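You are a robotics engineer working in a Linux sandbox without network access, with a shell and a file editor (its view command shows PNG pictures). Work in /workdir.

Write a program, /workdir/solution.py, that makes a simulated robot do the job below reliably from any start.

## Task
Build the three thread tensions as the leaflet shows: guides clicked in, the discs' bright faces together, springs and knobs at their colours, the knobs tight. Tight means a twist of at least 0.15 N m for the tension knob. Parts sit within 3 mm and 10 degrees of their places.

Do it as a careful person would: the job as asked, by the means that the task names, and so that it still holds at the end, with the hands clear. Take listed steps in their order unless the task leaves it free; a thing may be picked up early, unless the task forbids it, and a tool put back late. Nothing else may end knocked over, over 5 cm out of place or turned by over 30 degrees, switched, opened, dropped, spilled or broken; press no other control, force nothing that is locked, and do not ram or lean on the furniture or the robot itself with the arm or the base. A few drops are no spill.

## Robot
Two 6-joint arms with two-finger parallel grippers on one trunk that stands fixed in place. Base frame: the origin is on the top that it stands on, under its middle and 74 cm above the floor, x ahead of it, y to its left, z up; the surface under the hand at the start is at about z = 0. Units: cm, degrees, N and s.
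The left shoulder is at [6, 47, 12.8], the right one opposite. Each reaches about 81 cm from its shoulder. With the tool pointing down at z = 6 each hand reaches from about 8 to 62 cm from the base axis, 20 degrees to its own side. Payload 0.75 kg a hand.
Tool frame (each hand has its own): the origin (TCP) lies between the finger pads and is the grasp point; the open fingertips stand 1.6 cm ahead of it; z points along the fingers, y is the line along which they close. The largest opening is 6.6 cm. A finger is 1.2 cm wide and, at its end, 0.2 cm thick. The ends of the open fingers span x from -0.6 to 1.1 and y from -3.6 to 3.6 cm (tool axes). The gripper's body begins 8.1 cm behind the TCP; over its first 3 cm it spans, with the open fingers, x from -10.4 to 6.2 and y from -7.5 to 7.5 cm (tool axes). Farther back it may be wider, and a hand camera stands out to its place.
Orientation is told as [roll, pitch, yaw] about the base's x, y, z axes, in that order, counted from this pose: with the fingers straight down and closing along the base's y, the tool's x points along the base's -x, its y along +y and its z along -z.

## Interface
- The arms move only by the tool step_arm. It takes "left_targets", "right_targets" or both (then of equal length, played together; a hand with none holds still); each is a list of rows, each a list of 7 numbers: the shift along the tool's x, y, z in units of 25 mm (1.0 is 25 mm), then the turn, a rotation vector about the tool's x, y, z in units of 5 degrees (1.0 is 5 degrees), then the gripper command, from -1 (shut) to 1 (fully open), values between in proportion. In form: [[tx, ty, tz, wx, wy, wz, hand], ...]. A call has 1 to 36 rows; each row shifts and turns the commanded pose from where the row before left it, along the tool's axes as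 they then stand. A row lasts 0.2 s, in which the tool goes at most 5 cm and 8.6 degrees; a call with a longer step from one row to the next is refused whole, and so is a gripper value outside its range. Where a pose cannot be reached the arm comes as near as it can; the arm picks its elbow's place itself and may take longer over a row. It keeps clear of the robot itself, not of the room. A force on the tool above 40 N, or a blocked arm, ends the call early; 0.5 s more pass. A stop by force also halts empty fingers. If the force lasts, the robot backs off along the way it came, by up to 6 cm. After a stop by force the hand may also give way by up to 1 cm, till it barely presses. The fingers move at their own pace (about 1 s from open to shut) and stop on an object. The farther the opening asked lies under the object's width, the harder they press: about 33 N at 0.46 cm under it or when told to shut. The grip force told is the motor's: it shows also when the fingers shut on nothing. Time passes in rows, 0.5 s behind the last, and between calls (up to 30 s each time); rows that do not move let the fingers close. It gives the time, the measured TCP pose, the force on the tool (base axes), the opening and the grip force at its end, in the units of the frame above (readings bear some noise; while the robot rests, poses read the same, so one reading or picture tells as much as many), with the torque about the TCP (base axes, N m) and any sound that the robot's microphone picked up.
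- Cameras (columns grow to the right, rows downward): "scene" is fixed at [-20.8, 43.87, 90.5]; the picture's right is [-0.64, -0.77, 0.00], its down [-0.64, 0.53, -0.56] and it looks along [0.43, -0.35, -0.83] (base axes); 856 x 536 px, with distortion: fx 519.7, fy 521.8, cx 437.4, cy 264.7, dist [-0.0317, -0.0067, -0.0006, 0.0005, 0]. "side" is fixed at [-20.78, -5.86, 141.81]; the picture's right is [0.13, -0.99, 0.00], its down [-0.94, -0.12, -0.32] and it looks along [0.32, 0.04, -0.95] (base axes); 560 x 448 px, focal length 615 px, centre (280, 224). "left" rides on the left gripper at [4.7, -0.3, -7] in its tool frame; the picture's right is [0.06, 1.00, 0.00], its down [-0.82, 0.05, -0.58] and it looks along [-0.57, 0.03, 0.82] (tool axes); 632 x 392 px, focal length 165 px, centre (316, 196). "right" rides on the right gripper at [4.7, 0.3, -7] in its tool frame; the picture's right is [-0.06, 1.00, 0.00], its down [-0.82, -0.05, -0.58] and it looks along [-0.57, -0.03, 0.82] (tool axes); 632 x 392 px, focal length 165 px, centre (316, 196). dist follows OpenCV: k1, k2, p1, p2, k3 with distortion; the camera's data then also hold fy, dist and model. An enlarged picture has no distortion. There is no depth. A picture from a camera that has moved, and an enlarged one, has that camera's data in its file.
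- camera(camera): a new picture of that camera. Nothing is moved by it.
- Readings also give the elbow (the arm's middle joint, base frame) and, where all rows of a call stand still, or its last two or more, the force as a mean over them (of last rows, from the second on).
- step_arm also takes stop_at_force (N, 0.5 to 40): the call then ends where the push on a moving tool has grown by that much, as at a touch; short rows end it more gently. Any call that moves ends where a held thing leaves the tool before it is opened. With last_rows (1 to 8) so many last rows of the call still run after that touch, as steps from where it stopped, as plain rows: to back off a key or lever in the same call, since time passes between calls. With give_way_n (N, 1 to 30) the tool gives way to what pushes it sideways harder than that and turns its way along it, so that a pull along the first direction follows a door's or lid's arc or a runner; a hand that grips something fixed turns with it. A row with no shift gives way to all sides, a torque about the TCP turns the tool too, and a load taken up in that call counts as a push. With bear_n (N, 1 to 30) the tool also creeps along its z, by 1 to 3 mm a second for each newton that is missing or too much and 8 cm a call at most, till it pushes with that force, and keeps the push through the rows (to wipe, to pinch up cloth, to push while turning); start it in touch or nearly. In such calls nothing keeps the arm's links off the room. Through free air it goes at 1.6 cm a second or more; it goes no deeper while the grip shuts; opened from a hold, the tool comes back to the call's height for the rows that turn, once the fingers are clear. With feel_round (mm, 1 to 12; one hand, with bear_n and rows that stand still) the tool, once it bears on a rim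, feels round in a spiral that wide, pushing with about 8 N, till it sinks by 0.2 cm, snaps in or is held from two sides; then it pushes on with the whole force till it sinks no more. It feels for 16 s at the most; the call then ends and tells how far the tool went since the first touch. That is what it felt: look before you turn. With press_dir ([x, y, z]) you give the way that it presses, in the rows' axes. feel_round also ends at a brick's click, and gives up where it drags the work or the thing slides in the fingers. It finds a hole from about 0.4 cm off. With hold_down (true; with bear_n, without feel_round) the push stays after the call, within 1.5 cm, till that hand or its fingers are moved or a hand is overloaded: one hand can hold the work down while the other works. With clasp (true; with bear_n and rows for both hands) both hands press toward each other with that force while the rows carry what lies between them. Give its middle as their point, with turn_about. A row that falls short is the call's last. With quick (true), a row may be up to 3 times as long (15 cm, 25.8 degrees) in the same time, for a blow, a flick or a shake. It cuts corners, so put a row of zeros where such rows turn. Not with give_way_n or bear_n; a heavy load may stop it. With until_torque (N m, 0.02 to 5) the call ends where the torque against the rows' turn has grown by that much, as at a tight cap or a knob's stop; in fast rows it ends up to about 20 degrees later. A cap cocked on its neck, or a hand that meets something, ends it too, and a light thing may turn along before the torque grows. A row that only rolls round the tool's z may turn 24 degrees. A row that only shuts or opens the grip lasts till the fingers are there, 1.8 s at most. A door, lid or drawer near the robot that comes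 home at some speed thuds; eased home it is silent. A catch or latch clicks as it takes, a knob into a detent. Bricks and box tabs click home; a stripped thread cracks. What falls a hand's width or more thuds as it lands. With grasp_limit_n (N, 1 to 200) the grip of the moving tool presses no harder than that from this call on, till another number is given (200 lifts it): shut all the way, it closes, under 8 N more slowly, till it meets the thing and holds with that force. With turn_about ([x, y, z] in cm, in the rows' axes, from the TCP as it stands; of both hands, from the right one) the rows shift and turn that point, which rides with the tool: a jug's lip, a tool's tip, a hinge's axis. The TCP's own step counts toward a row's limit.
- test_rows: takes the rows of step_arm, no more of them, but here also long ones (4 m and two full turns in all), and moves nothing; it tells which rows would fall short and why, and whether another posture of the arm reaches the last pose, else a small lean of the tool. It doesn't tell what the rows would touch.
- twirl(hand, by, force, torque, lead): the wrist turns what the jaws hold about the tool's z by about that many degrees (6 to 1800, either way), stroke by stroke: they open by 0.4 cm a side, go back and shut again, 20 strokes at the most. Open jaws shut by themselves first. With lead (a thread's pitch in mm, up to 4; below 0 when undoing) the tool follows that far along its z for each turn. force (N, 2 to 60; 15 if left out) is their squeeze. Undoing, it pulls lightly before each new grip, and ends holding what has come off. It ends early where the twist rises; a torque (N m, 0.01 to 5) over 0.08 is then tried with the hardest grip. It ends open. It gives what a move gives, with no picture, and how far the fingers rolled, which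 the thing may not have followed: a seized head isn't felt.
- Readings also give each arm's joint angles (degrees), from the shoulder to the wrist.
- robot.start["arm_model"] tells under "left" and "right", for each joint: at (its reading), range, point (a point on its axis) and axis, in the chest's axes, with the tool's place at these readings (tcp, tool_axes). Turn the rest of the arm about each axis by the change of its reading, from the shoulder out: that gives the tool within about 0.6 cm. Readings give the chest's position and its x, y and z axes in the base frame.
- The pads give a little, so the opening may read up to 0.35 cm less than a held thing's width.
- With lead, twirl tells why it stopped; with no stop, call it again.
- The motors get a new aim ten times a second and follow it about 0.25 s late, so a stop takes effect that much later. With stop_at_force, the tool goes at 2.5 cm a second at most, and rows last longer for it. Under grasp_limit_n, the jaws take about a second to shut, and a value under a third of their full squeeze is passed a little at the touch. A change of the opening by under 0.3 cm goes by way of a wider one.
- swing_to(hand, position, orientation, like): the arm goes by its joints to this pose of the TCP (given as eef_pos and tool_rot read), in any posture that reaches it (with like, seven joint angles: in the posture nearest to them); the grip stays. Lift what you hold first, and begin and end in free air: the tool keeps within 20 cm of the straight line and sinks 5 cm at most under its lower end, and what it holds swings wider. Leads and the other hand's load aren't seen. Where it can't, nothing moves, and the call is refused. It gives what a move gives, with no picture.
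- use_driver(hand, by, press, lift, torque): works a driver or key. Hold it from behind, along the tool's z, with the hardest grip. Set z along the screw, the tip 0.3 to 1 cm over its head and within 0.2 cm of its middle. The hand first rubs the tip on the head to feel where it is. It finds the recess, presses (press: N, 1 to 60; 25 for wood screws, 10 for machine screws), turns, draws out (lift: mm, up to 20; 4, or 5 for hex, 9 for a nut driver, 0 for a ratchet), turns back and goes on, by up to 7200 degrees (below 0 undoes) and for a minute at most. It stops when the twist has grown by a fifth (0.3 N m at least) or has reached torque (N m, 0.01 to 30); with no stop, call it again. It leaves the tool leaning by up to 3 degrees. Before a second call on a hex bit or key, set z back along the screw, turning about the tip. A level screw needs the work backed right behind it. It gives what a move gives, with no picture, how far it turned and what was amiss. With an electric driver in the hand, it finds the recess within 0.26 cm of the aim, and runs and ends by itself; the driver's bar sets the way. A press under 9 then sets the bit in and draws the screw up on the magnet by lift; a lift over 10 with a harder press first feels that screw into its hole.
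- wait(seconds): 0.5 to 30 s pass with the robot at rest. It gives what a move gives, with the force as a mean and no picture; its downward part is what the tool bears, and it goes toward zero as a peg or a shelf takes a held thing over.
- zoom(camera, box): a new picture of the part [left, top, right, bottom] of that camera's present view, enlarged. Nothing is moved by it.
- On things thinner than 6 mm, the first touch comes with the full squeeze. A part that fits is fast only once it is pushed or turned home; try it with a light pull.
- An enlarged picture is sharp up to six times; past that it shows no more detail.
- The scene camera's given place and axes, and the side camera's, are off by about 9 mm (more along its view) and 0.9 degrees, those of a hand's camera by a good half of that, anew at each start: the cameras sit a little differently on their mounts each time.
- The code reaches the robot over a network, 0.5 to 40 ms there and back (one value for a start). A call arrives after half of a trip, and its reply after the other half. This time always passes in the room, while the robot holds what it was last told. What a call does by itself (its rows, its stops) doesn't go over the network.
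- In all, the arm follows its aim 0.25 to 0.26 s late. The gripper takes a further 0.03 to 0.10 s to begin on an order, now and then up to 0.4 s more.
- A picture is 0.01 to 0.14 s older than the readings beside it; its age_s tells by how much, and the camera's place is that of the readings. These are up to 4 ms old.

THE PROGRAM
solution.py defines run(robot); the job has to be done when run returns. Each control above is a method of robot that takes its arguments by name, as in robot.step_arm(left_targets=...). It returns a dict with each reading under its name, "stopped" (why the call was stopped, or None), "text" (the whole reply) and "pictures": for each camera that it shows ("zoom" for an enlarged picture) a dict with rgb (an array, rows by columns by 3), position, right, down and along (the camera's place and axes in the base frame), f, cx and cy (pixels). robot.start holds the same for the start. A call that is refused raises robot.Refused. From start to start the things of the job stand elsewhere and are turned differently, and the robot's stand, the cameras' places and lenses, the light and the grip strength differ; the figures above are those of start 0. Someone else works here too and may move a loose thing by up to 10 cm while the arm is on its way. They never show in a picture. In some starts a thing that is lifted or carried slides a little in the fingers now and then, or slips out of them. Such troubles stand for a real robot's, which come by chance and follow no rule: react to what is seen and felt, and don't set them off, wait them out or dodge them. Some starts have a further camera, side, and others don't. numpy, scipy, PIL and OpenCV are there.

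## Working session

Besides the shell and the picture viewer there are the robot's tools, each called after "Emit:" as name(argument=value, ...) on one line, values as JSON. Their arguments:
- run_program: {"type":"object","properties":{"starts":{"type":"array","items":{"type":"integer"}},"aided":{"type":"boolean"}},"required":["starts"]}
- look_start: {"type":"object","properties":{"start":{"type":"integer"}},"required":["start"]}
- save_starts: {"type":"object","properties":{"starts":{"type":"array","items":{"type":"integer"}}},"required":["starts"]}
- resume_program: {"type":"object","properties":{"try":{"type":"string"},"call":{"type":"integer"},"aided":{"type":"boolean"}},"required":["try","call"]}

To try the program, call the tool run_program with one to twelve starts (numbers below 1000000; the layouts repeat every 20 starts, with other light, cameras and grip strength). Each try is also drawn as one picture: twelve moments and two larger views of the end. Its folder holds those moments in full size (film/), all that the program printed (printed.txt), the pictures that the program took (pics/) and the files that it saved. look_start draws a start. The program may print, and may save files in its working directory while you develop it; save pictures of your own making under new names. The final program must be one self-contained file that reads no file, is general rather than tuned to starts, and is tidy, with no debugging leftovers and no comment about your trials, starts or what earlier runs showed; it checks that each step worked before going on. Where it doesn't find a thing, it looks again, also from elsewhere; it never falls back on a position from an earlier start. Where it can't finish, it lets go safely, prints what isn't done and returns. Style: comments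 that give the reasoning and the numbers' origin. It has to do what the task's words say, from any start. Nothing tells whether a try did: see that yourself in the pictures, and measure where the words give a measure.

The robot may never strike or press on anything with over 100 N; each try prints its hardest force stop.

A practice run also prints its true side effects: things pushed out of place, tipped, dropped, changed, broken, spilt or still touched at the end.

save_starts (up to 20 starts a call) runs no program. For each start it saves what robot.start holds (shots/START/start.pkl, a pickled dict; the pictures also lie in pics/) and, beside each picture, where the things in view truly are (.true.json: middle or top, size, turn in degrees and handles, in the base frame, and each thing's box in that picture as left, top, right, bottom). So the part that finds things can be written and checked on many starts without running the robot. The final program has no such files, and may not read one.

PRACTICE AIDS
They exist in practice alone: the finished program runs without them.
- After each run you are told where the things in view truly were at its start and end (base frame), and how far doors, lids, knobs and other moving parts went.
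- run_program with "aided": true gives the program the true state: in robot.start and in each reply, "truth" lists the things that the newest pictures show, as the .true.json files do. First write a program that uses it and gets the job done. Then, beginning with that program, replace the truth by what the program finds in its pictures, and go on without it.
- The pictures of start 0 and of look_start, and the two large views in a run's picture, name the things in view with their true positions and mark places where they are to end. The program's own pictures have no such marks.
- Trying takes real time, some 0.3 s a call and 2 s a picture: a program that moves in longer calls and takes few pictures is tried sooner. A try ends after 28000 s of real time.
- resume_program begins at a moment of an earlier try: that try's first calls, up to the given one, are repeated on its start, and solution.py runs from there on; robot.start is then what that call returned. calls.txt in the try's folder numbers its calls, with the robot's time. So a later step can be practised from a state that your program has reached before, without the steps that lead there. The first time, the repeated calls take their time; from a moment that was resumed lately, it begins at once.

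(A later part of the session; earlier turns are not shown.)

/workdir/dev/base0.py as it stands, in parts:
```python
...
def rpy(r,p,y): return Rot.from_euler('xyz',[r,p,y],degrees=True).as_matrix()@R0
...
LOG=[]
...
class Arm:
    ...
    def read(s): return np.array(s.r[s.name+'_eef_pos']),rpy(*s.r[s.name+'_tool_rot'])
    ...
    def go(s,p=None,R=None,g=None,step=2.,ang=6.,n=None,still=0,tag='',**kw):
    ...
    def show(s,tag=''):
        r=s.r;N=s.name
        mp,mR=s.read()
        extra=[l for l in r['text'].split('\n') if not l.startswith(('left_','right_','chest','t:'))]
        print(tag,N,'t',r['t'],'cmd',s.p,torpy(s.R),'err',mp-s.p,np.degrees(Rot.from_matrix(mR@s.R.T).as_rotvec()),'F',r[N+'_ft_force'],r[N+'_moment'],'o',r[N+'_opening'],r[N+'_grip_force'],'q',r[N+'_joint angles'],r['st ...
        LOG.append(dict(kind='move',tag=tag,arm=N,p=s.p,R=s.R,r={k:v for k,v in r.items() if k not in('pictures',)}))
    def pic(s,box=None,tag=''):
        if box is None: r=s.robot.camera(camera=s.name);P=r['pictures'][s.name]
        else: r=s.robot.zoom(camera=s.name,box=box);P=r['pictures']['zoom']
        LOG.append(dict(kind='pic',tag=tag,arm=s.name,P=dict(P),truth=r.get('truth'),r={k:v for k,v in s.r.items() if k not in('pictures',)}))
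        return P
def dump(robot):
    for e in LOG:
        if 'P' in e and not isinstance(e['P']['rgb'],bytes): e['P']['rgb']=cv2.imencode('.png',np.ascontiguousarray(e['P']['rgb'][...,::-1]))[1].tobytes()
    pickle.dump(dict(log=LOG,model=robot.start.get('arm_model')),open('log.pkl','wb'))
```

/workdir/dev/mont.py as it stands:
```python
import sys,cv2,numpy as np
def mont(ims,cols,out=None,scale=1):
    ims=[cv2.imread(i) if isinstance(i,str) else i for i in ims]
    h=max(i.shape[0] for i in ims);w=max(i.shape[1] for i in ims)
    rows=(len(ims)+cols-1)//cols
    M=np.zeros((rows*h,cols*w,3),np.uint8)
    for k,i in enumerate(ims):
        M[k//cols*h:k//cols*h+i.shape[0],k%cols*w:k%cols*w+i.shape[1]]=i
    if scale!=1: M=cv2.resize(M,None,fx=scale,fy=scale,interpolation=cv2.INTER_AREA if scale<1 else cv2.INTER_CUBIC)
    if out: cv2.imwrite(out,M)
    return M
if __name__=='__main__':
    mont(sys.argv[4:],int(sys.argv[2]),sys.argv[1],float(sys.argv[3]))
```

```bash
cd /workdir; d=$(ls -d runs/*|tail -1); ls $d $d/pics | head -30; cat $d/printed.txt | sed 's/  */ /g'
```

```text
runs/004_start0:
calls.txt
film
film.png
log.pkl
pics
printed.txt
solution.py

runs/004_start0/pics:
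000_left.json
000_left.png
000_right.json
000_right.png
000_scene.json
000_scene.png
000_side.json
000_side.png
010_right.json
010_right.png
012_right.json
012_right.png
048_right.json
048_right.png
049_zoom.json
049_zoom.png
052_right.json
052_right.png
053_zoom.json
053_zoom.png
 right t 0.8 cmd [ 39.5 -46.96 20.24] [-0.1 1.1 -0.2] err [ 0. -0.05 0. ] [-0.1 0. 0. ] F [-0.1, -0.1, 0.6] [0.08, 0.02, 0.1] o 6.63 0.1 q [0.1, -3.7, 0.0, 99.3, -0.2, 85.6, 0.3] None ["right joints allow a turn about the tool's z of: [170.0, -170.0]"]
t: 0.8
left_eef_pos: [31.23, 41.41, 32.48]
left_tool_rot: [0.0, 0.8, 0.0]
left_ft_force: [2.8, -0.8, 1.2]
left_mean force: [0.93, -0.33, 1.33]
left_moment: [0.03, 0.08, 0.0]
left_opening: 6.56
left_grip_force: 0.1
left_joint angles: [12.4, -15.8, 0.0, 88.0, 0.2, 108.6, 12.4]
left_elbow: [4.08, 47.59, 43.31]
right_eef_pos: [39.5, -47.01, 20.24]
right_tool_rot: [-0.2, 1.1, -0.2]
right_ft_force: [-0.1, -0.1, 0.6]
right_mean force: [0.04, -0.21, 0.1]
right_moment: [0.08, 0.02, 0.1]
right_opening: 6.63
right_grip_force: 0.1
right_joint angles: [0.1, -3.7, 0.0, 99.3, -0.2, 85.6, 0.3]
right_elbow: [9.69, -46.81, 43.12]
right joints allow a turn about the tool's z of: [170.0, -170.0]
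chest position: [0.01, -0.01, 12.8]
chest axes: [[1.0, 0.0, 0.0], [0.0, 1.0, 0.0], [0.0, 0.0, 1.0]] ['stopped', 'text', 't', 'left_eef_pos', 'left_tool_rot', 'left_ft_force', 'left_mean force', 'left_moment', 'left_opening', 'left_grip_force', 'left_joint angles', 'left_elbow', 'right_eef_pos', 'right_tool_rot', 'right_ft_force', 'right_mean force', 'right_moment', 'right_opening', 'right_grip_force', 'right_joint angles', 'right_elbow', "right joints allow a turn about the tool's z of", 'chest position', 'chest axes', 'pictures'] [] 0.7247443199157715
 right t 1.5 cmd [ 39.5 -46.96 20.24] [-0.1 1.1 -0.2] err [ 0. -0.05 0. ] [-0.1 0. 0. ] F [0.5, -0.8, -0.8] [0.05, 0.0, 0.08] o 6.63 0.2 q [0.1, -3.7, 0.0, 99.3, -0.2, 85.6, 0.3] None ["right joints allow a turn about the tool's z of: [170.0, -170.0]"]
 right t 5.0 cmd [ 30. -20. 20.] [-0.1 1.1 -0.2] err [-0.07 -0.3 -0.28] [-1. -0.4 0.22] F [-3.8, -5.0, -2.3] [0.02, -0.08, 0.11] o 6.63 0.1 q [48.2, 1.0, 0.0, 94.8, -0.1, 85.6, 48.2] None ["right joints allow a turn about the tool's z of: [120.0, -220.0]"]
 right t 5.8 cmd [ 30. -20. 20.] [-0.1 1.1 -0.2] err [-0.05 -0.27 -0.27] [-1. -0.4 0.12] F [-2.5, -5.4, -2.4] [0.05, -0.08, 0.11] o 6.63 0.1 q [48.2, 1.0, 0.0, 94.7, -0.1, 85.6, 48.3] None ["right joints allow a turn about the tool's z of: [120.0, -220.0]"]
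 right t 6.5 cmd [ 30. -20. 20.] [-0.1 1.1 -0.2] err [-0.05 -0.27 -0.26] [-1. -0.4 0.12] F [-3.2, -5.8, -2.5] [0.02, -0.05, 0.12] o 6.63 0.0 q [48.2, 1.0, 0.0, 94.7, -0.1, 85.6, 48.3] None ["right joints allow a turn about the tool's z of: [120.0, -220.0]"]
 right t 9.8 cmd [19. 4. 16.] [-0.1 1.1 -0.2] err [ 0.26 -0.33 -0.87] [-1.4 -0.8 0.22] F [-3.2, -12.9, -2.5] [0.02, -0.06, 0.09] o 6.63 0.1 q [75.4, 37.6, 0.0, 48.3, -0.1, 95.7, 75.3] None ["right joints allow a turn about the tool's z of: [100.0, -250.0]"]
 right t 10.6 cmd [19. 4. 16.] [-0.1 1.1 -0.2] err [ 0.27 -0.29 -0.86] [-1.4 -0.8 0.22] F [-2.2, -12.9, -3.5] [0.08, -0.03, 0.09] o 6.63 0.0 q [75.4, 37.7, 0.0, 48.1, -0.1, 95.8, 75.3] None ["right joints allow a turn about the tool's z of: [100.0, -250.0]"]
 right t 11.7 cmd [19. 4. 11.] [-0.1 1.1 -0.2] err [ 0.32 -0.11 -0.44] [-0.9 -1. 0.21] F [0.4, 1.4, 3.0] [-0.01, -0.04, 0.09] o 6.63 0.0 q [75.4, 37.7, 0.0, 56.9, -0.1, 86.4, 75.3] None ["right joints allow a turn about the tool's z of: [100.0, -250.0]"]
small right t 12.5 cmd [19.1 4. 11. ] [-0.1 1.1 -0.2] err [ 0.22 -0.1 -0.67] [-1.1 -0.9 0.21] F [-1.0, -4.9, 0.4] [0.07, -0.08, 0.06] o 6.63 0.0 q [75.4, 37.8, 0.0, 57.0, -0.1, 86.3, 75.3] None ["right joints allow a turn about the tool's z of: [100.0, -250.0]"]
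small right t 13.3 cmd [19.2 4. 11. ] [-0.1 1.1 -0.2] err [ 0.11 -0.15 -0.75] [-1.2 -0.9 0.21] F [-2.7, -8.6, -1.0] [0.05, -0.02, -0.01] o 6.63 0.1 q [75.4, 37.9, 0.0, 57.0, -0.1, 86.4, 75.3] None ["right joints allow a turn about the tool's z of: [100.0, -250.0]"]
small right t 14.0 cmd [19.3 4. 11. ] [-0.1 1.1 -0.2] err [ 0.02 -0.15 -0.75] [-1.2 -0.9 0.21] F [-1.6, -8.4, -0.2] [0.04, -0.01, 0.03] o 6.63 0.0 q [75.4, 37.9, 0.0, 57.0, -0.1, 86.5, 75.3] None ["right joints allow a turn about the tool's z of: [100.0, -250.0]"]
small right t 14.7 cmd [19.4 4. 11. ] [-0.1 1.1 -0.2] err [-0.08 -0.14 -0.77] [-1.3 -0.9 0.21] F [-0.5, -6.7, -0.1] [-0.06, -0.01, -0.07] o 6.63 0.1 q [75.4, 38.0, 0.0, 57.0, -0.1, 86.5, 75.3] None ["right joints allow a turn about the tool's z of: [100.0, -250.0]"]
small right t 15.5 cmd [19.5 4. 11. ] [-0.1 1.1 -0.2] err [-0.08 -0.2 -0.85] [-1.4 -0.8 0.02] F [-3.8, -11.3, -0.9] [0.08, -0.04, -0.12] o 6.63 0.0 q [75.2, 38.1, 0.0, 56.9, -0.1, 86.6, 75.3] None ["right joints allow a turn about the tool's z of: [100.0, -250.0]"]
small right t 16.2 cmd [19.4 4. 11. ] [-0.1 1.1 -0.2] err [ 0.04 -0.2 -0.85] [-1.4 -0.8 0.02] F [-2.3, -8.2, -0.8] [0.01, -0.03, -0.07] o 6.63 0.1 q [75.2, 38.1, 0.0, 56.9, -0.1, 86.6, 75.3] None ["right joints allow a turn about the tool's z of: [100.0, -250.0]"]
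small right t 16.9 cmd [19.3 4. 11. ] [-0.1 1.1 -0.2] err [ 0.14 -0.19 -0.85] [-1.4 -0.8 0.02] F [-2.1, -3.9, -0.6] [-0.04, -0.01, 0.0] o 6.63 0.1 q [75.2, 38.1, 0.0, 56.9, -0.1, 86.6, 75.3] None ["right joints allow a turn about the tool's z of: [100.0, -250.0]"]
small right t 17.7 cmd [19.2 4. 11. ] [-0.1 1.1 -0.2] err [ 0.24 -0.19 -0.85] [-1.4 -0.8 0.02] F [-1.5, -7.7, -1.1] [0.01, -0.01, 0.04] o 6.63 0.0 q [75.2, 38.1, 0.0, 56.9, -0.1, 86.6, 75.3] None ["right joints allow a turn about the tool's z of: [100.0, -250.0]"]
small right t 18.4 cmd [19.1 4. 11. ] [-0.1 1.1 -0.2] err [ 0.34 -0.18 -0.85] [-1.4 -0.8 0.02] F [-1.1, -4.2, 0.5] [-0.02, -0.02, 0.06] o 6.63 0.1 q [75.2, 38.1, 0.0, 56.9, -0.1, 86.6, 75.3] None ["right joints allow a turn about the tool's z of: [100.0, -250.0]"]
small right t 19.1 cmd [19. 4. 11.] [-0.1 1.1 -0.2] err [ 0.44 -0.16 -0.86] [-1.3 -0.8 0.02] F [-0.4, 0.3, 1.1] [-0.06, 0.0, 0.08] o 6.63 0.0 q [75.2, 38.1, 0.0, 56.9, -0.1, 86.5, 75.4] None ["right joints allow a turn about the tool's z of: [100.0, -250.0]"]
small right t 19.9 cmd [19. 4.1 11. ] [-0.1 1.1 -0.2] err [ 0.43 -0.28 -0.86] [-1.4 -0.8 0.02] F [-1.2, -9.6, -2.5] [0.05, -0.05, 0.1] o 6.63 0.1 q [75.2, 38.1, 0.0, 56.9, -0.1, 86.6, 75.4] None ["right joints allow a turn about the tool's z of: [100.0, -250.0]"]
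small right t 20.6 cmd [19. 4.2 11. ] [-0.1 1.1 -0.2] err [ 0.42 -0.33 -0.83] [-1.5 -0.79 0.02] F [-3.0, -12.0, -1.9] [0.04, 0.0, 0.11] o 6.63 0.0 q [75.2, 38.3, 0.0, 56.5, -0.1, 86.8, 75.4] None ["right joints allow a turn about the tool's z of: [100.0, -250.0]"]
small right t 21.3 cmd [19. 4.3 11. ] [-0.1 1.1 -0.2] err [ 0.41 -0.41 -0.82] [-1.5 -0.79 0.02] F [-2.2, -11.2, -2.0] [0.08, -0.04, 0.07] o 6.63 0.2 q [75.2, 38.4, 0.0, 56.4, -0.1, 86.8, 75.4] None ["right joints allow a turn about the tool's z of: [100.0, -250.0]"]
small right t 22.1 cmd [19. 4.4 11. ] [-0.1 1.1 -0.2] err [ 0.44 -0.41 -0.82] [-1.4 -0.8 0.02] F [-1.8, -10.8, -1.5] [0.04, -0.03, 0.1] o 6.63 0.1 q [75.2, 38.6, 0.0, 55.9, -0.1, 87.0, 75.4] None ["right joints allow a turn about the tool's z of: [100.0, -250.0]"]
small right t 22.8 cmd [19. 4.5 11. ] [-0.1 1.1 -0.2] err [ 0.48 -0.43 -0.8 ] [-1.4 -0.8 0.02] F [-2.7, -12.2, -1.4] [0.07, -0.04, 0.08] o 6.63 0.2 q [75.3, 38.9, 0.0, 55.4, -0.1, 87.3, 75.4] None ["right joints allow a turn about the tool's z of: [100.0, -250.0]"]
small right t 23.5 cmd [19. 4.4 11. ] [-0.1 1.1 -0.2] err [ 0.48 -0.32 -0.8 ] [-1.4 -0.8 0.02] F [-1.3, -6.5, -0.5] [-0.08, -0.01, 0.05] o 6.63 0.1 q [75.3, 38.9, 0.0, 55.4, -0.1, 87.3, 75.4] None ["right joints allow a turn about the tool's z of: [100.0, -250.0]"]
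small right t 24.3 cmd [19. 4.3 11. ] [-0.1 1.1 -0.2] err [ 0.48 -0.17 -0.89] [-1.3 -0.8 0.02] F [1.7, 4.2, 1.5] [-0.08, -0.03, 0.09] o 6.63 0.0 q [75.3, 38.9, 0.0, 55.6, 0.0, 87.0, 75.4] None ["right joints allow a turn about the tool's z of: [100.0, -250.0]"]
small right t 25.0 cmd [19. 4.2 11. ] [-0.1 1.1 -0.2] err [ 0.44 -0.11 -0.99] [-1.4 -0.8 0.02] F [1.7, 5.9, 1.6] [-0.03, 0.03, 0.1] o 6.63 0.0 q [75.3, 38.9, 0.0, 55.8, 0.0, 86.9, 75.4] None ["right joints allow a turn about the tool's z of: [100.0, -250.0]"]
small right t 25.7 cmd [19. 4.1 11. ] [-0.1 1.1 -0.2] err [ 0.41 -0.13 -1.25] [-1.7 -0.69 0.02] F [3.2, 8.3, 1.1] [-0.07, 0.0, 0.04] o 6.63 0.1 q [75.3, 38.9, 0.0, 56.3, 0.0, 86.7, 75.4] None ["right joints allow a turn about the tool's z of: [100.0, -250.0]"]
small right t 26.5 cmd [19. 4. 11.] [-0.1 1.1 -0.2] err [ 0.39 -0.13 -1.47] [-1.9 -0.69 0.02] F [2.7, 10.6, 0.6] [-0.09, -0.02, 0.06] o 6.63 0.1 q [75.3, 38.9, 0.0, 56.8, 0.0, 86.5, 75.4] None ["right joints allow a turn about the tool's z of: [100.0, -250.0]"]
small right t 27.2 cmd [19. 4. 11.1] [-0.1 1.1 -0.2] err [ 0.39 -0.14 -1.58] [-1.9 -0.69 0.02] F [3.6, 10.6, 0.4] [-0.01, 0.02, 0.03] o 6.63 0.1 q [75.3, 38.8, 0.0, 56.8, 0.0, 86.5, 75.4] None ["right joints allow a turn about the tool's z of: [100.0, -250.0]"]
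small right t 27.9 cmd [19. 4. 11.2] [-0.1 1.1 -0.2] err [ 0.35 -0.21 -1.67] [-2.1 -0.59 0.03] F [1.9, 5.6, -2.1] [0.06, -0.02, 0.06] o 6.63 0.1 q [75.3, 38.8, 0.0, 56.8, 0.0, 86.6, 75.4] None ["right joints allow a turn about the tool's z of: [100.0, -250.0]"]
small right t 28.7 cmd [19. 4. 11.3] [-0.1 1.1 -0.2] err [ 0.32 -0.28 -1.75] [-2.3 -0.59 0.03] F [0.9, 1.3, -1.7] [0.1, -0.05, 0.06] o 6.63 0.0 q [75.3, 38.8, 0.0, 56.8, 0.0, 86.9, 75.4] None ["right joints allow a turn about the tool's z of: [100.0, -250.0]"]
small right t 29.4 cmd [19. 4. 11.4] [-0.1 1.1 -0.2] err [ 0.3 -0.36 -1.82] [-2.5 -0.49 0.04] F [0.7, -1.5, -2.3] [0.09, -0.04, 0.06] o 6.63 0.0 q [75.3, 38.8, 0.0, 56.8, 0.0, 87.1, 75.4] None ["right joints allow a turn about the tool's z of: [100.0, -250.0]"]
small right t 30.1 cmd [19. 4. 11.5] [-0.1 1.1 -0.2] err [ 0.3 -0.37 -1.9 ] [-2.6 -0.49 0.04] F [0.2, 1.4, -2.0] [0.07, -0.05, 0.01] o 6.63 0.1 q [75.3, 38.8, 0.0, 56.8, 0.0, 87.2, 75.4] None ["right joints allow a turn about the tool's z of: [100.0, -250.0]"]
small right t 30.9 cmd [19. 4. 11.4] [-0.1 1.1 -0.2] err [ 0.29 -0.36 -1.77] [-2.5 -0.49 0.04] F [-1.0, -1.2, -3.0] [0.09, -0.04, 0.03] o 6.63 0.1 q [75.3, 38.8, 0.0, 56.7, 0.0, 87.2, 75.4] None ["right joints allow a turn about the tool's z of: [100.0, -250.0]"]
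small right t 31.6 cmd [19. 4. 11.3] [-0.1 1.1 -0.2] err [ 0.32 -0.25 -1.66] [-2.2 -0.59 0.03] F [2.4, 7.5, -0.9] [-0.08, 0.0, 0.03] o 6.63 0.1 q [75.3, 38.8, 0.0, 56.7, 0.0, 86.9, 75.4] None ["right joints allow a turn about the tool's z of: [100.0, -250.0]"]
small right t 32.3 cmd [19. 4. 11.2] [-0.1 1.1 -0.2] err [ 0.32 -0.25 -1.55] [-2.2 -0.59 0.03] F [0.9, 2.5, -1.4] [-0.04, 0.0, 0.04] o 6.63 0.1 q [75.3, 38.8, 0.0, 56.7, 0.0, 86.9, 75.4] None ["right joints allow a turn about the tool's z of: [100.0, -250.0]"]
small right t 33.1 cmd [19. 4. 11.1] [-0.1 1.1 -0.2] err [ 0.35 -0.15 -1.48] [-1.9 -0.69 0.02] F [3.4, 10.2, 0.0] [-0.08, -0.02, 0.06] o 6.63 0.1 q [75.3, 38.8, 0.0, 56.8, 0.0, 86.6, 75.4] None ["right joints allow a turn about the tool's z of: [100.0, -250.0]"]
small right t 33.8 cmd [19. 4. 11.] [-0.1 1.1 -0.2] err [ 0.34 -0.2 -1.53] [-1.9 -0.69 0.02] F [2.6, 10.9, 0.1] [-0.05, 0.0, 0.08] o 6.63 0.1 q [75.3, 38.7, 0.0, 57.1, 0.0, 86.3, 75.4] None ["right joints allow a turn about the tool's z of: [100.0, -250.0]"]
 right t 35.3 cmd [19. 4. 11.] [-0.1 1.1 -0.2] err [ 0.33 -0.2 -1.52] [-1.9 -0.69 0.02] F [3.2, 10.1, 1.1] [-0.05, 0.01, 0.05] o 6.63 0.1 q [75.3, 38.7, 0.0, 57.1, 0.0, 86.2, 75.4] None ["right joints allow a turn about the tool's z of: [100.0, -250.0]"]
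 right t 37.2 cmd [19. 4. 11.] [-0.1 1.1 -0.2] err [ 0.32 -0.22 -1.73] [-1.9 -0.69 0.02] F [4.2, 11.7, 0.4] [-0.12, -0.04, 0.06] o 5.0 0.1 q [75.3, 38.7, 0.0, 57.6, 0.0, 85.7, 75.4] None ["right joints allow a turn about the tool's z of: [100.0, -250.0]"]
 right t 39.2 cmd [19. 4. 11.] [-0.1 1.1 -0.2] err [ 0.31 -0.22 -1.71] [-1.8 -0.69 0.02] F [2.6, 9.4, 0.6] [-0.05, -0.06, 0.02] o 3.29 0.0 q [75.3, 38.6, 0.0, 57.7, 0.0, 85.7, 75.4] None ["right joints allow a turn about the tool's z of: [100.0, -250.0]"]
 right t 41.0 cmd [19. 4. 11.] [-0.1 1.1 -0.2] err [ 0.23 -0.29 -1.66] [-2.1 -0.39 0.03] F [1.6, 5.1, -1.1] [-0.08, 0.01, 0.01] o 1.6 0.2 q [75.3, 38.6, 0.0, 57.6, 0.1, 86.0, 75.4] None ["right joints allow a turn about the tool's z of: [100.0, -250.0]"]
 right t 42.8 cmd [19. 4. 11.] [-0.1 1.1 -0.2] err [ 0.23 -0.28 -1.63] [-2. -0.39 0.03] F [1.1, 4.7, -1.9] [-0.05, -0.04, 0.03] o 0.0 25.7 q [75.3, 38.6, 0.0, 57.6, 0.1, 86.0, 75.4] None ["right joints allow a turn about the tool's z of: [100.0, -250.0]"]
 right t 45.2 cmd [19. 4. 11.] [-0.1 1.1 -0.2] err [ 0.22 -0.3 -1.62] [-2. -0.49 0.03] F [0.7, 3.8, -1.3] [-0.06, -0.01, 0.07] o 6.58 0.1 q [75.3, 38.5, 0.0, 57.6, 0.1, 86.0, 75.4] None ["right joints allow a turn about the tool's z of: [100.0, -250.0]"]
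 right t 47.2 cmd [19. 4. 13.] [ 0. 0. 30.] err [ 0.37 -0.3 -2.06] [-2.63 -0.22 -0.98] F [1.3, 3.9, -1.5] [-0.02, 0.06, -0.1] o 6.58 0.1 q [75.5, 38.5, 0.0, 54.7, -0.9, 89.3, 46.4] None ["right joints allow a turn about the tool's z of: [130.0, -220.0]"]
 right t 48.7 cmd [19. 4. 13.] [ 0. 0. 60.] err [ 0.38 -0.24 -1.97] [-2.41 -0.55 -0.87] F [1.8, 5.8, -1.6] [-0.04, 0.06, -0.07] o 6.58 0.1 q [75.6, 38.4, 0.0, 54.7, -1.1, 89.1, 16.5] None ["right joints allow a turn about the tool's z of: [160.0, -190.0]"]
 right t 50.3 cmd [19. 4. 13.] [ 0. 0. 90.] err [ 0.4 -0.12 -1.75] [-2. -0.69 -0.79] F [3.7, 13.0, 1.1] [-0.03, 0.04, -0.11] o 6.58 0.0 q [75.7, 38.3, 0.0, 54.4, -1.2, 89.1, -13.6] None ["right joints allow a turn about the tool's z of: [190.0, -160.0]"]
 right t 52.5 cmd [19. 4. 13.] [ 0. 0. 135.] err [ 0.4 -0.22 -1.78] [-2.27 -0.69 -0.72] F [1.6, 5.2, -0.9] [-0.08, 0.05, -0.11] o 6.58 0.1 q [75.7, 38.3, 0.0, 54.5, -1.3, 89.3, -58.6] None ["right joints allow a turn about the tool's z of: [230.0, -110.0]"]
 right t 54.7 cmd [19. 4. 13.] [ 0. 0. 180.] err [ 0.39 -0.12 -1.85] [-2. -0.69 -0.71] F [3.5, 12.1, 1.1] [-0.06, 0.05, -0.09] o 6.58 0.2 q [75.7, 38.3, 0.0, 54.7, -1.2, 88.8, -103.6] None ["right joints allow a turn about the tool's z of: [280.0, -70.0]"]
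 right t 58.4 cmd [19. 4. 13.] [ 0. 0. 90.] err [ 0.32 -0.25 -1.74] [-2.3 -0.6 0.21] F [1.9, 1.7, -1.6] [-0.08, -0.04, 0.11] o 6.58 0.1 q [75.7, 38.2, 0.0, 54.6, -1.2, 89.3, -14.5] None ["right joints allow a turn about the tool's z of: [190.0, -160.0]"]
 right t 61.9 cmd [19. 4. 13.] [0. 0. 0.] err [ 0.29 -0.13 -1.74] [-1.9 -0.61 0.69] F [1.9, 10.8, 1.2] [-0.07, -0.03, 0.1] o 6.58 0.1 q [75.7, 38.1, 0.0, 54.7, -1.0, 88.8, 75.1] None ["right joints allow a turn about the tool's z of: [100.0, -250.0]"]
 right t 65.7 cmd [ 25. -25. 20.] [0. 0. 0.] err [ 0.13 0.29 -0.32] [-0.7 -0.5 -0. ] F [3.7, 5.0, 1.2] [0.01, -0.08, -0.06] o 6.58 0.1 q [49.9, -11.8, 0.0, 109.0, -0.8, 83.1, 50.0] None ["right joints allow a turn about the tool's z of: [120.0, -220.0]"]
```

```bash
cd /workdir; d=runs/004_start0/pics; ls $d/*.png | tr '\n' ' '; python3 dev/mont.py view/m1.jpg 3 1 $d/010_right.png $d/012_right.png $(ls $d/0[4-9]*.png | sed -n '5,11p;13p;15,16p')
cat > dev/kin.py <<'E'
import numpy as np
from scipy.spatial.transform import Rotation as Rot
J=[0,1,3,4,5,6]
class Kin:
    def __init__(s,m,chest=(0,0,12.8)):
        s.at=np.radians(np.array(m['at'])[J]);s.pt=np.array(m['point'])[J]+chest;s.ax=np.array(m['axis'])[J];s.ax/=np.linalg.norm(s.ax,axis=1)[:,None]
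        s.tcp=np.array(m['tcp'])+chest;s.R=Rot.from_matrix(np.array(m['tool_axes']).T).as_matrix()
    def fk(s,q,jac=False):
        R=np.eye(3);t=np.zeros(3);A=[];P=[]
        for i in range(6):
            A.append(R@s.ax[i]);P.append(R@s.pt[i]+t)
            Ri=Rot.from_rotvec(s.ax[i]*(q[i]-s.at[i])).as_matrix()
            t=t+R@(s.pt[i]-Ri@s.pt[i]);R=R@Ri
        p=R@s.tcp+t
        if jac:
            A=np.array(A);return p,R@s.R,np.vstack([np.cross(A,p-np.array(P)).T,A.T])
        return p,R@s.R
    def ik(s,p,R,q):
        q=np.array(q,float)
        for _ in range(30):
            a,b,Jm=s.fk(q,True)
            e=np.r_[p-a,Rot.from_matrix(R@b.T).as_rotvec()]
            d=np.linalg.solve(Jm,e);q+=d*min(1,.3/max(1e-9,abs(d).max()))
            if abs(d).max()<1e-8:break
        return q
E
python3 - <<'E'
import sys;sys.path.insert(0,'dev')
from base0 import *
from kin import *
D=pickle.load(open('runs/004_start0/log.pkl','rb'))
K=Kin(D['model']['right'])
for e in D['log']:
    if e['kind']!='move':continue
    r=e['r'];q=np.radians(np.array(r['right_joint angles'])[J])
    qm=K.ik(np.array(r['right_eef_pos']),rpy(*r['right_tool_rot']),q)
    qc=K.ik(e['p'],e['R'],q)
    f=lambda a:' '.join('%.2f'%x for x in np.degrees(a))
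    print(r['t'],'|',f(qm[:3]),'| qm-qc',f(qm-qc),'|%.2f'%np.degrees(abs(qm-q).max()))
E
```

```text
runs/004_start0/pics/000_left.png runs/004_start0/pics/000_right.png runs/004_start0/pics/000_scene.png runs/004_start0/pics/000_side.png runs/004_start0/pics/010_right.png runs/004_start0/pics/012_right.png runs/004_start0/pics/048_right.png runs/004_start0/pics/049_zoom.png runs/004_start0/pics/052_right.png runs/004_start0/pics/053_zoom.png runs/004_start0/pics/055_right.png runs/004_start0/pics/056_zoom.png runs/004_start0/pics/058_right.png runs/004_start0/pics/059_zoom.png runs/004_start0/pics/062_right.png runs/004_start0/pics/063_zoom.png runs/004_start0/pics/066_right.png runs/004_start0/pics/069_right.png runs/004_start0/pics/071_right.png runs/004_start0/pics/073_right.png runs/004_start0/pics/076_right.png runs/004_start0/pics/080_right.png 0.8 | 0.10 -3.65 99.22 | qm-qc -0.03 0.00 -0.00 -0.10 0.00 -0.02 |0.08
1.5 | 0.10 -3.65 99.22 | qm-qc -0.03 0.00 -0.00 -0.10 0.00 -0.02 |0.08
5.0 | 48.24 0.95 94.80 | qm-qc 0.30 -0.14 0.71 -0.97 -0.09 0.17 |0.08
5.8 | 48.24 1.02 94.70 | qm-qc 0.31 -0.08 0.61 -0.96 -0.06 0.28 |0.08
6.5 | 48.24 1.02 94.69 | qm-qc 0.31 -0.08 0.60 -0.96 -0.04 0.28 |0.08
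9.8 | 75.36 37.47 48.50 | qm-qc 0.06 0.24 1.25 -1.13 -0.33 -0.25 |0.20
10.6 | 75.36 37.60 48.25 | qm-qc 0.06 0.37 1.00 -1.13 -0.22 -0.25 |0.15
11.7 | 75.38 37.65 56.91 | qm-qc 0.09 0.59 -0.19 -1.20 0.23 -0.03 |0.05
12.5 | 75.37 37.92 56.87 | qm-qc 0.18 0.79 -0.12 -1.15 0.16 0.06 |0.13
13.3 | 75.37 37.90 57.07 | qm-qc 0.29 0.70 0.20 -1.18 0.03 0.17 |0.07
14.0 | 75.36 37.90 57.06 | qm-qc 0.38 0.64 0.31 -1.18 -0.02 0.26 |0.14
14.7 | 75.37 38.02 56.89 | qm-qc 0.50 0.69 0.26 -1.20 0.08 0.38 |0.11
15.5 | 75.22 38.07 56.97 | qm-qc 0.45 0.66 0.46 -1.13 0.02 0.52 |0.09
16.2 | 75.20 38.08 56.95 | qm-qc 0.33 0.75 0.31 -1.13 0.09 0.40 |0.08
16.9 | 75.21 38.10 56.90 | qm-qc 0.23 0.84 0.15 -1.13 0.16 0.30 |0.06
17.7 | 75.21 38.10 56.90 | qm-qc 0.12 0.91 0.03 -1.13 0.21 0.20 |0.06
18.4 | 75.21 38.13 56.86 | qm-qc 0.02 1.00 -0.13 -1.13 0.29 0.09 |0.07
19.1 | 75.20 38.09 56.94 | qm-qc -0.09 1.03 -0.17 -1.10 0.20 -0.01 |0.08
19.9 | 75.22 38.13 56.88 | qm-qc -0.10 0.81 0.22 -1.13 0.12 -0.03 |0.06
20.6 | 75.25 38.33 56.47 | qm-qc -0.10 0.75 0.26 -1.15 0.24 -0.03 |0.05
21.3 | 75.27 38.37 56.37 | qm-qc -0.11 0.54 0.62 -1.15 0.09 -0.04 |0.10
22.1 | 75.26 38.56 56.04 | qm-qc -0.15 0.47 0.75 -1.13 -0.06 -0.09 |0.14
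22.8 | 75.24 38.78 55.60 | qm-qc -0.19 0.43 0.76 -1.13 -0.04 -0.14 |0.20
23.5 | 75.24 38.81 55.55 | qm-qc -0.17 0.72 0.25 -1.13 0.18 -0.10 |0.15
24.3 | 75.24 38.87 55.62 | qm-qc -0.13 1.04 -0.14 -1.10 0.16 -0.07 |0.06
25.0 | 75.28 38.85 55.84 | qm-qc -0.07 1.28 -0.37 -1.13 0.24 0.00 |0.05
25.7 | 75.27 38.87 56.31 | qm-qc -0.05 1.55 -0.35 -1.11 0.27 0.02 |0.03
26.5 | 75.29 38.84 56.80 | qm-qc -0.01 1.77 -0.31 -1.16 0.20 0.07 |0.08
27.2 | 75.28 38.81 56.85 | qm-qc -0.01 1.77 -0.09 -1.16 -0.01 0.06 |0.12
27.9 | 75.29 38.81 56.85 | qm-qc -0.01 1.78 0.06 -1.11 0.04 0.06 |0.05
28.7 | 75.32 38.78 56.86 | qm-qc 0.02 1.77 0.24 -1.16 0.07 0.09 |0.08
29.4 | 75.30 38.76 56.85 | qm-qc 0.01 1.77 0.39 -1.11 0.14 0.06 |0.05
30.1 | 75.31 38.82 56.72 | qm-qc 0.01 1.84 0.42 -1.14 0.14 0.06 |0.08
30.9 | 75.31 38.74 56.79 | qm-qc 0.02 1.75 0.33 -1.11 0.22 0.07 |0.09
31.6 | 75.32 38.75 56.75 | qm-qc 0.02 1.74 0.13 -1.13 0.12 0.08 |0.07
32.3 | 75.32 38.75 56.74 | qm-qc 0.02 1.72 -0.05 -1.13 0.31 0.09 |0.07
33.1 | 75.32 38.74 56.80 | qm-qc 0.03 1.69 -0.15 -1.15 0.12 0.10 |0.09
33.8 | 75.32 38.64 57.26 | qm-qc 0.02 1.58 0.15 -1.16 -0.07 0.10 |0.16
35.3 | 75.33 38.64 57.25 | qm-qc 0.03 1.57 0.15 -1.15 -0.05 0.11 |0.15
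37.2 | 75.33 38.64 57.65 | qm-qc 0.04 1.57 0.55 -1.15 -0.46 0.12 |0.09
39.2 | 75.33 38.54 57.79 | qm-qc 0.04 1.47 0.68 -1.13 -0.59 0.12 |0.09
41.0 | 75.32 38.63 57.55 | qm-qc 0.02 1.56 0.44 -0.91 -0.07 0.07 |0.15
42.8 | 75.31 38.55 57.61 | qm-qc 0.02 1.49 0.50 -0.89 -0.16 0.06 |0.10
45.2 | 75.35 38.47 57.74 | qm-qc 0.06 1.41 0.63 -0.99 -0.23 0.12 |0.14
47.2 | 75.54 38.54 54.64 | qm-qc -0.15 2.03 0.38 -0.85 0.08 0.86 |0.11
48.7 | 75.65 38.43 54.66 | qm-qc -0.04 1.91 0.43 -1.12 -0.13 0.87 |0.07
50.3 | 75.68 38.33 54.41 | qm-qc -0.02 1.80 0.19 -1.15 -0.21 0.81 |0.06
52.5 | 75.69 38.30 54.52 | qm-qc -0.02 1.78 0.29 -1.22 -0.04 0.74 |0.07
54.7 | 75.71 38.31 54.64 | qm-qc -0.01 1.81 0.37 -1.15 -0.40 0.75 |0.06
58.4 | 75.73 38.21 54.61 | qm-qc 0.03 1.68 0.39 -1.16 0.01 -0.14 |0.03
61.9 | 75.75 38.09 54.80 | qm-qc 0.06 1.60 0.52 -1.07 -0.44 -0.59 |0.10
65.7 | 49.91 -11.83 108.98 | qm-qc 0.74 0.78 -0.15 -0.84 -0.42 0.85 |0.03
```

View /workdir/view/m1.jpg

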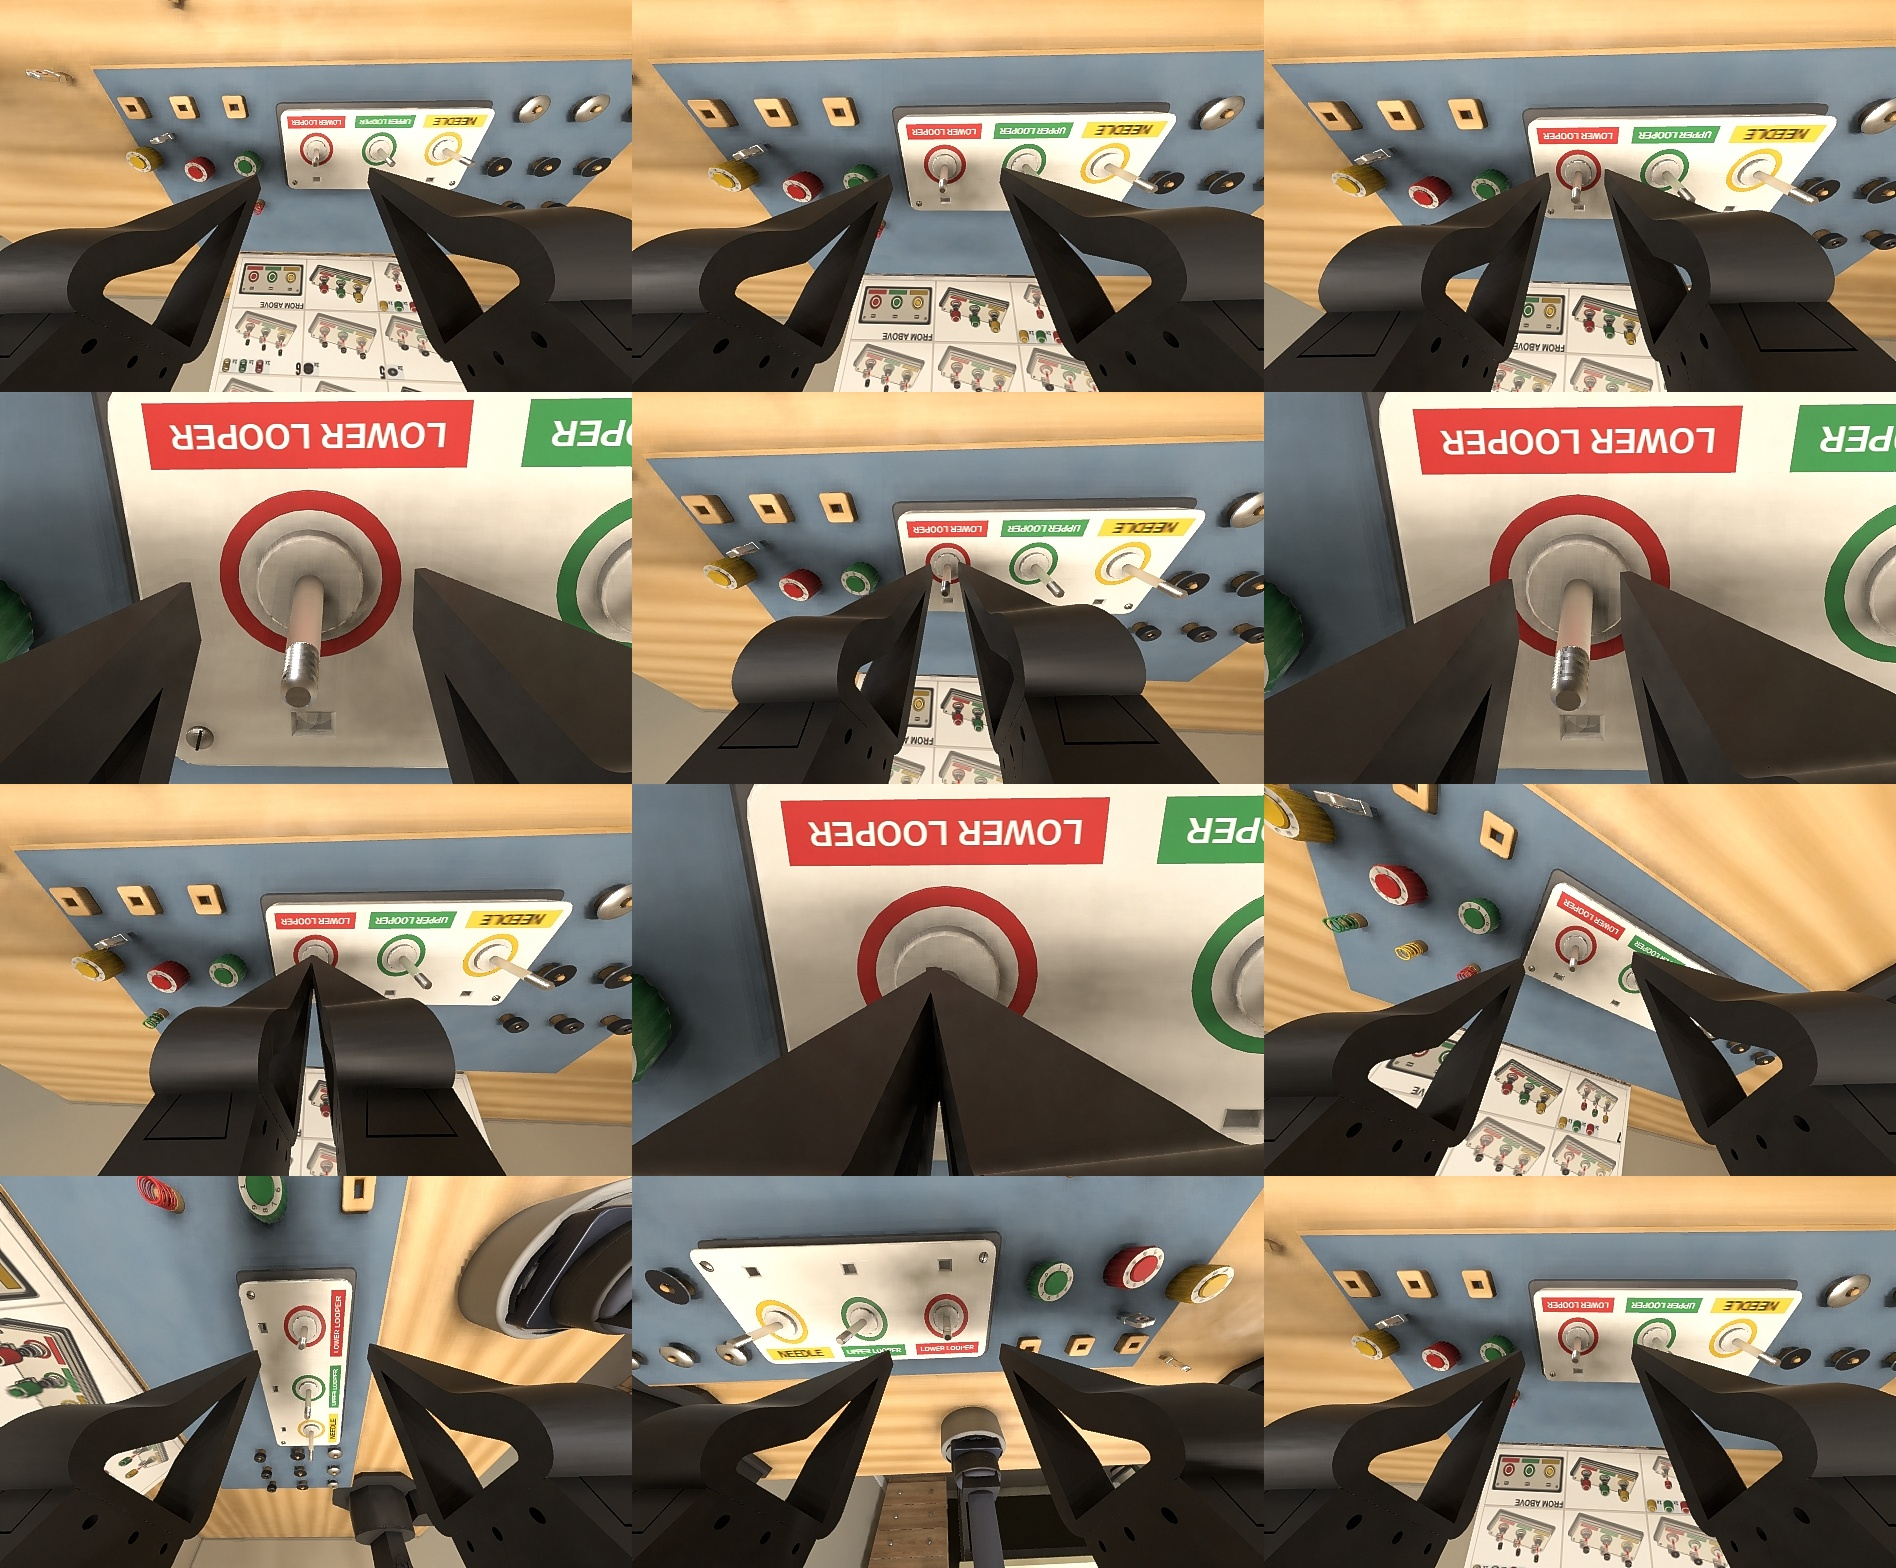

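```bash
cd /workdir; sed -i "s/^        print(tag,N,'t'/        if VERB: print(tag,N,'t'/; s/^LOG=\[\]/LOG=[];VERB=False/" dev/base0.py
cat > dev/p2.py <<'E'
def proj(P,X):
    d=np.array(X)-P['position'];z=d@P['along']
    return np.array([P['cx']+P['f']*(d@P['right'])/z,P['cy']+P['f']*(d@P['down'])/z])
def zoomat(A,P,X,k,tag=''):
    u=proj(P,X);w,h=632/k,392/k
    l=int(np.clip(u[0]-w/2,0,632-w));t=int(np.clip(u[1]-h/2,0,392-h))
    return A.pic([l,t,int(l+w),int(t+h)],tag)
def settle(A,p,R,**k):
    A.go(p,R,**k)
    mp,mR=A.read()
    A.go(A.p+np.array(p)-mp,R@mR.T@A.R)
def run(robot):
    A=Arm(robot,'right');L=Arm(robot,'left')
    T=robot.start['truth']
    sp=max([t['centre'] for t in T if t['name']=='tension spring'],key=lambda c:c[1])
    O=np.array([sp[0]-10,sp[1]+16,0]);LOG.append(dict(kind='O',O=O,truth=T))
    L.go([28,42,25],rpy(0,0,0))
    G=[t for t in T if t['name']=='thread guide']+[t for t in T if t['name']=='tension knob' and t['tilt']>10]
    for t in G:
        c=np.array(t['centre'])
        y0=(t['yaw']+10)%90-10
        for yaw,h in ((y0,9),(y0,5),(y0+45,5),(y0+90,5)):
            settle(A,c+[0,0,h],rpy(0,0,yaw));P=A.pic(tag=t['name']);zoomat(A,P,c,5,t['name'])
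        A.go(A.p+[0,0,7])
    for d,yaw in (((0,-6,12),0),((0,-6,11),90),((2,-8,13),170),((10,-21.8,8),60),((3,-21.8,8),60),((-3.5,-21.8,7),0)):
        settle(A,O+d,rpy(0,0,yaw));P=A.pic(tag='board');zoomat(A,P,O+[d[0],d[1],3],2.5,'board')
    A.go([28,-42,25],rpy(0,0,0))
    for d,yaw in (((0,6,12),0),((0,6,11),-90),((2,8,13),-170),((10,21.8,7),-60),((3.5,21.8,7),-90),((-3,21.8,7),0)):
        settle(L,O+d,rpy(0,0,yaw));P=L.pic(tag='board');zoomat(L,P,O+[d[0],d[1],3],2.5,'board')
    dump(robot)
E
cat dev/base0.py dev/p2.py > solution.py
```

```text
(no output)
```

Emit:
run_program(starts=[3,18], aided=true)

```text
start 3: the program ran to its end; ended at 97 s after 101 calls; force stops 0; side effects: none; picture: runs/005_start3/film.png
truly, at the start (base frame, cm): tension disc middle [21.5, 16.5, 2.3], turned -90.0 degrees; tension disc middle [28.0, 16.5, 2.3], turned -90.0 degrees; spring seat middle [34.5, 16.5, 2.5], turned -90.0 degrees; tension spring middle [34.5, -21.3, 2.9], turned -90.0 degrees; tension disc middle [21.5, 22.3, 2.3], turned -90.0 degrees; tension disc middle [28.0, 22.3, 2.3], turned -90.0 degrees; spring seat middle [34.5, 22.3, 2.5], turned -90.0 degrees; tension spring middle [34.5, -27.1, 2.9], turned -90.0 degrees; tension disc middle [21.5, 28.1, 2.3], turned -90.0 degrees; tension disc middle [28.0, 28.1, 2.3], turned -90.0 degrees; spring seat middle [34.5, 28.1, 2.5], turned -90.0 degrees; tension spring middle [34.5, -15.5, 2.9], turned -90.0 degrees; tension knob middle [24.8, -32.7, 1.5], turned -5.0 degrees; thread guide middle [13.4, -9.6, 1.5], turned -53.0 degrees; tension knob middle [27.5, -15.5, 2.4], turned -90.0 degrees; thread guide middle [17.3, -24.1, 2.8], turned 58.0 degrees
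truly, at the end (base frame, cm): tension disc middle [21.5, 16.5, 2.3], turned -90.0 degrees; tension disc middle [28.0, 16.5, 2.3], turned -90.0 degrees; spring seat middle [34.5, 16.5, 2.5], turned -90.0 degrees; tension spring middle [34.5, -21.3, 2.9], turned -90.0 degrees; tension disc middle [21.5, 22.3, 2.3], turned -90.0 degrees; tension disc middle [28.0, 22.3, 2.3], turned -90.0 degrees; spring seat middle [34.5, 22.3, 2.5], turned -90.0 degrees; tension spring middle [34.5, -27.1, 2.9], turned -90.0 degrees; tension disc middle [21.5, 28.1, 2.3], turned -90.0 degrees; tension disc middle [28.0, 28.1, 2.3], turned -90.0 degrees; spring seat middle [34.5, 28.1, 2.5], turned -90.0 degrees; tension spring middle [34.5, -15.5, 2.9], turned -90.0 degrees; tension knob middle [24.8, -32.7, 1.5], turned -5.0 degrees; thread guide middle [13.4, -9.6, 1.5], turned -53.0 degrees; tension knob middle [27.5, -15.5, 2.4], turned -90.0 degrees; thread guide middle [17.3, -24.1, 2.8], turned 58.0 degrees

start 18: the program ran to its end; ended at 84 s after 84 calls; force stops 0; side effects: none; picture: runs/005_start18/film.png
truly, at the start (base frame, cm): tension disc middle [21.5, 11.5, 2.3], turned -90.0 degrees; tension disc middle [28.0, 11.5, 2.3], turned -90.0 degrees; spring seat middle [34.5, 11.5, 2.5], turned -90.0 degrees; tension spring middle [34.5, -26.3, 2.9], turned -90.0 degrees; tension disc middle [21.5, 17.3, 2.3], turned -90.0 degrees; tension disc middle [28.0, 17.3, 2.3], turned -90.0 degrees; spring seat middle [34.5, 17.3, 2.5], turned -90.0 degrees; tension spring middle [34.5, -32.1, 2.9], turned -90.0 degrees; tension disc middle [21.5, 23.1, 2.3], turned -90.0 degrees; tension disc middle [28.0, 23.1, 2.3], turned -90.0 degrees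; spring seat middle [34.5, 23.1, 2.5], turned -90.0 degrees; tension spring middle [34.5, -20.5, 2.9], turned -90.0 degrees; tension knob middle [25.5, -40.5, 1.1], turned -120.0 degrees; thread guide middle [14.1, -20.4, 0.4], turned -116.0 degrees; tension knob middle [29.9, -21.1, 2.4], turned 150.0 degrees; thread guide middle [15.5, -28.0, 1.5], turned 124.0 degrees
truly, at the end (base frame, cm): tension disc middle [21.5, 11.5, 2.3], turned -90.0 degrees; tension disc middle [28.0, 11.5, 2.3], turned -90.0 degrees; spring seat middle [34.5, 11.5, 2.5], turned -90.0 degrees; tension spring middle [34.5, -26.3, 2.9], turned -90.0 degrees; tension disc middle [21.5, 17.3, 2.3], turned -90.0 degrees; tension disc middle [28.0, 17.3, 2.3], turned -90.0 degrees; spring seat middle [34.5, 17.3, 2.5], turned -90.0 degrees; tension spring middle [34.5, -32.1, 2.9], turned -90.0 degrees; tension disc middle [21.5, 23.1, 2.3], turned -90.0 degrees; tension disc middle [28.0, 23.1, 2.3], turned -90.0 degrees; spring seat middle [34.5, 23.1, 2.5], turned -90.0 degrees; tension spring middle [34.5, -20.5, 2.9], turned -90.0 degrees; tension knob middle [25.5, -40.5, 1.1], turned -120.0 degrees; thread guide middle [14.1, -20.4, 0.4], turned -116.0 degrees; tension knob middle [29.9, -21.1, 2.4], turned 150.0 degrees; thread guide middle [15.5, -28.0, 1.5], turned 124.0 degrees
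```

```bash
cd /workdir; ls -d runs/*; python3 dev/mont.py view/m1.jpg 4 0.75 runs/005*/pics/*zoom.png;  python3 dev/mont.py view/m2.jpg 4 0.75 $(ls runs/006*/pics/*zoom.png | head -8)
```

```text
runs/002_start1
runs/003_start0
runs/004_start0
runs/005_start18
runs/005_start3ls: cannot access 'runs/006*/pics/*zoom.png': No such file or directory
Traceback (most recent call last):
  File "/workdir/dev/mont.py", line 13, in <module>
    mont(sys.argv[4:],int(sys.argv[2]),sys.argv[1],float(sys.argv[3]))
    ~~~~^^^^^^^^^^^^^^^^^^^^^^^^^^^^^^^^^^^^^^^^^^^^^^^^^^^^^^^^^^^^^^
  File "/workdir/dev/mont.py", line 4, in mont
    h=max(i.shape[0] for i in ims);w=max(i.shape[1] for i in ims)
ValueError: max() iterable argument is empty
```

View /workdir/view/m1.jpg

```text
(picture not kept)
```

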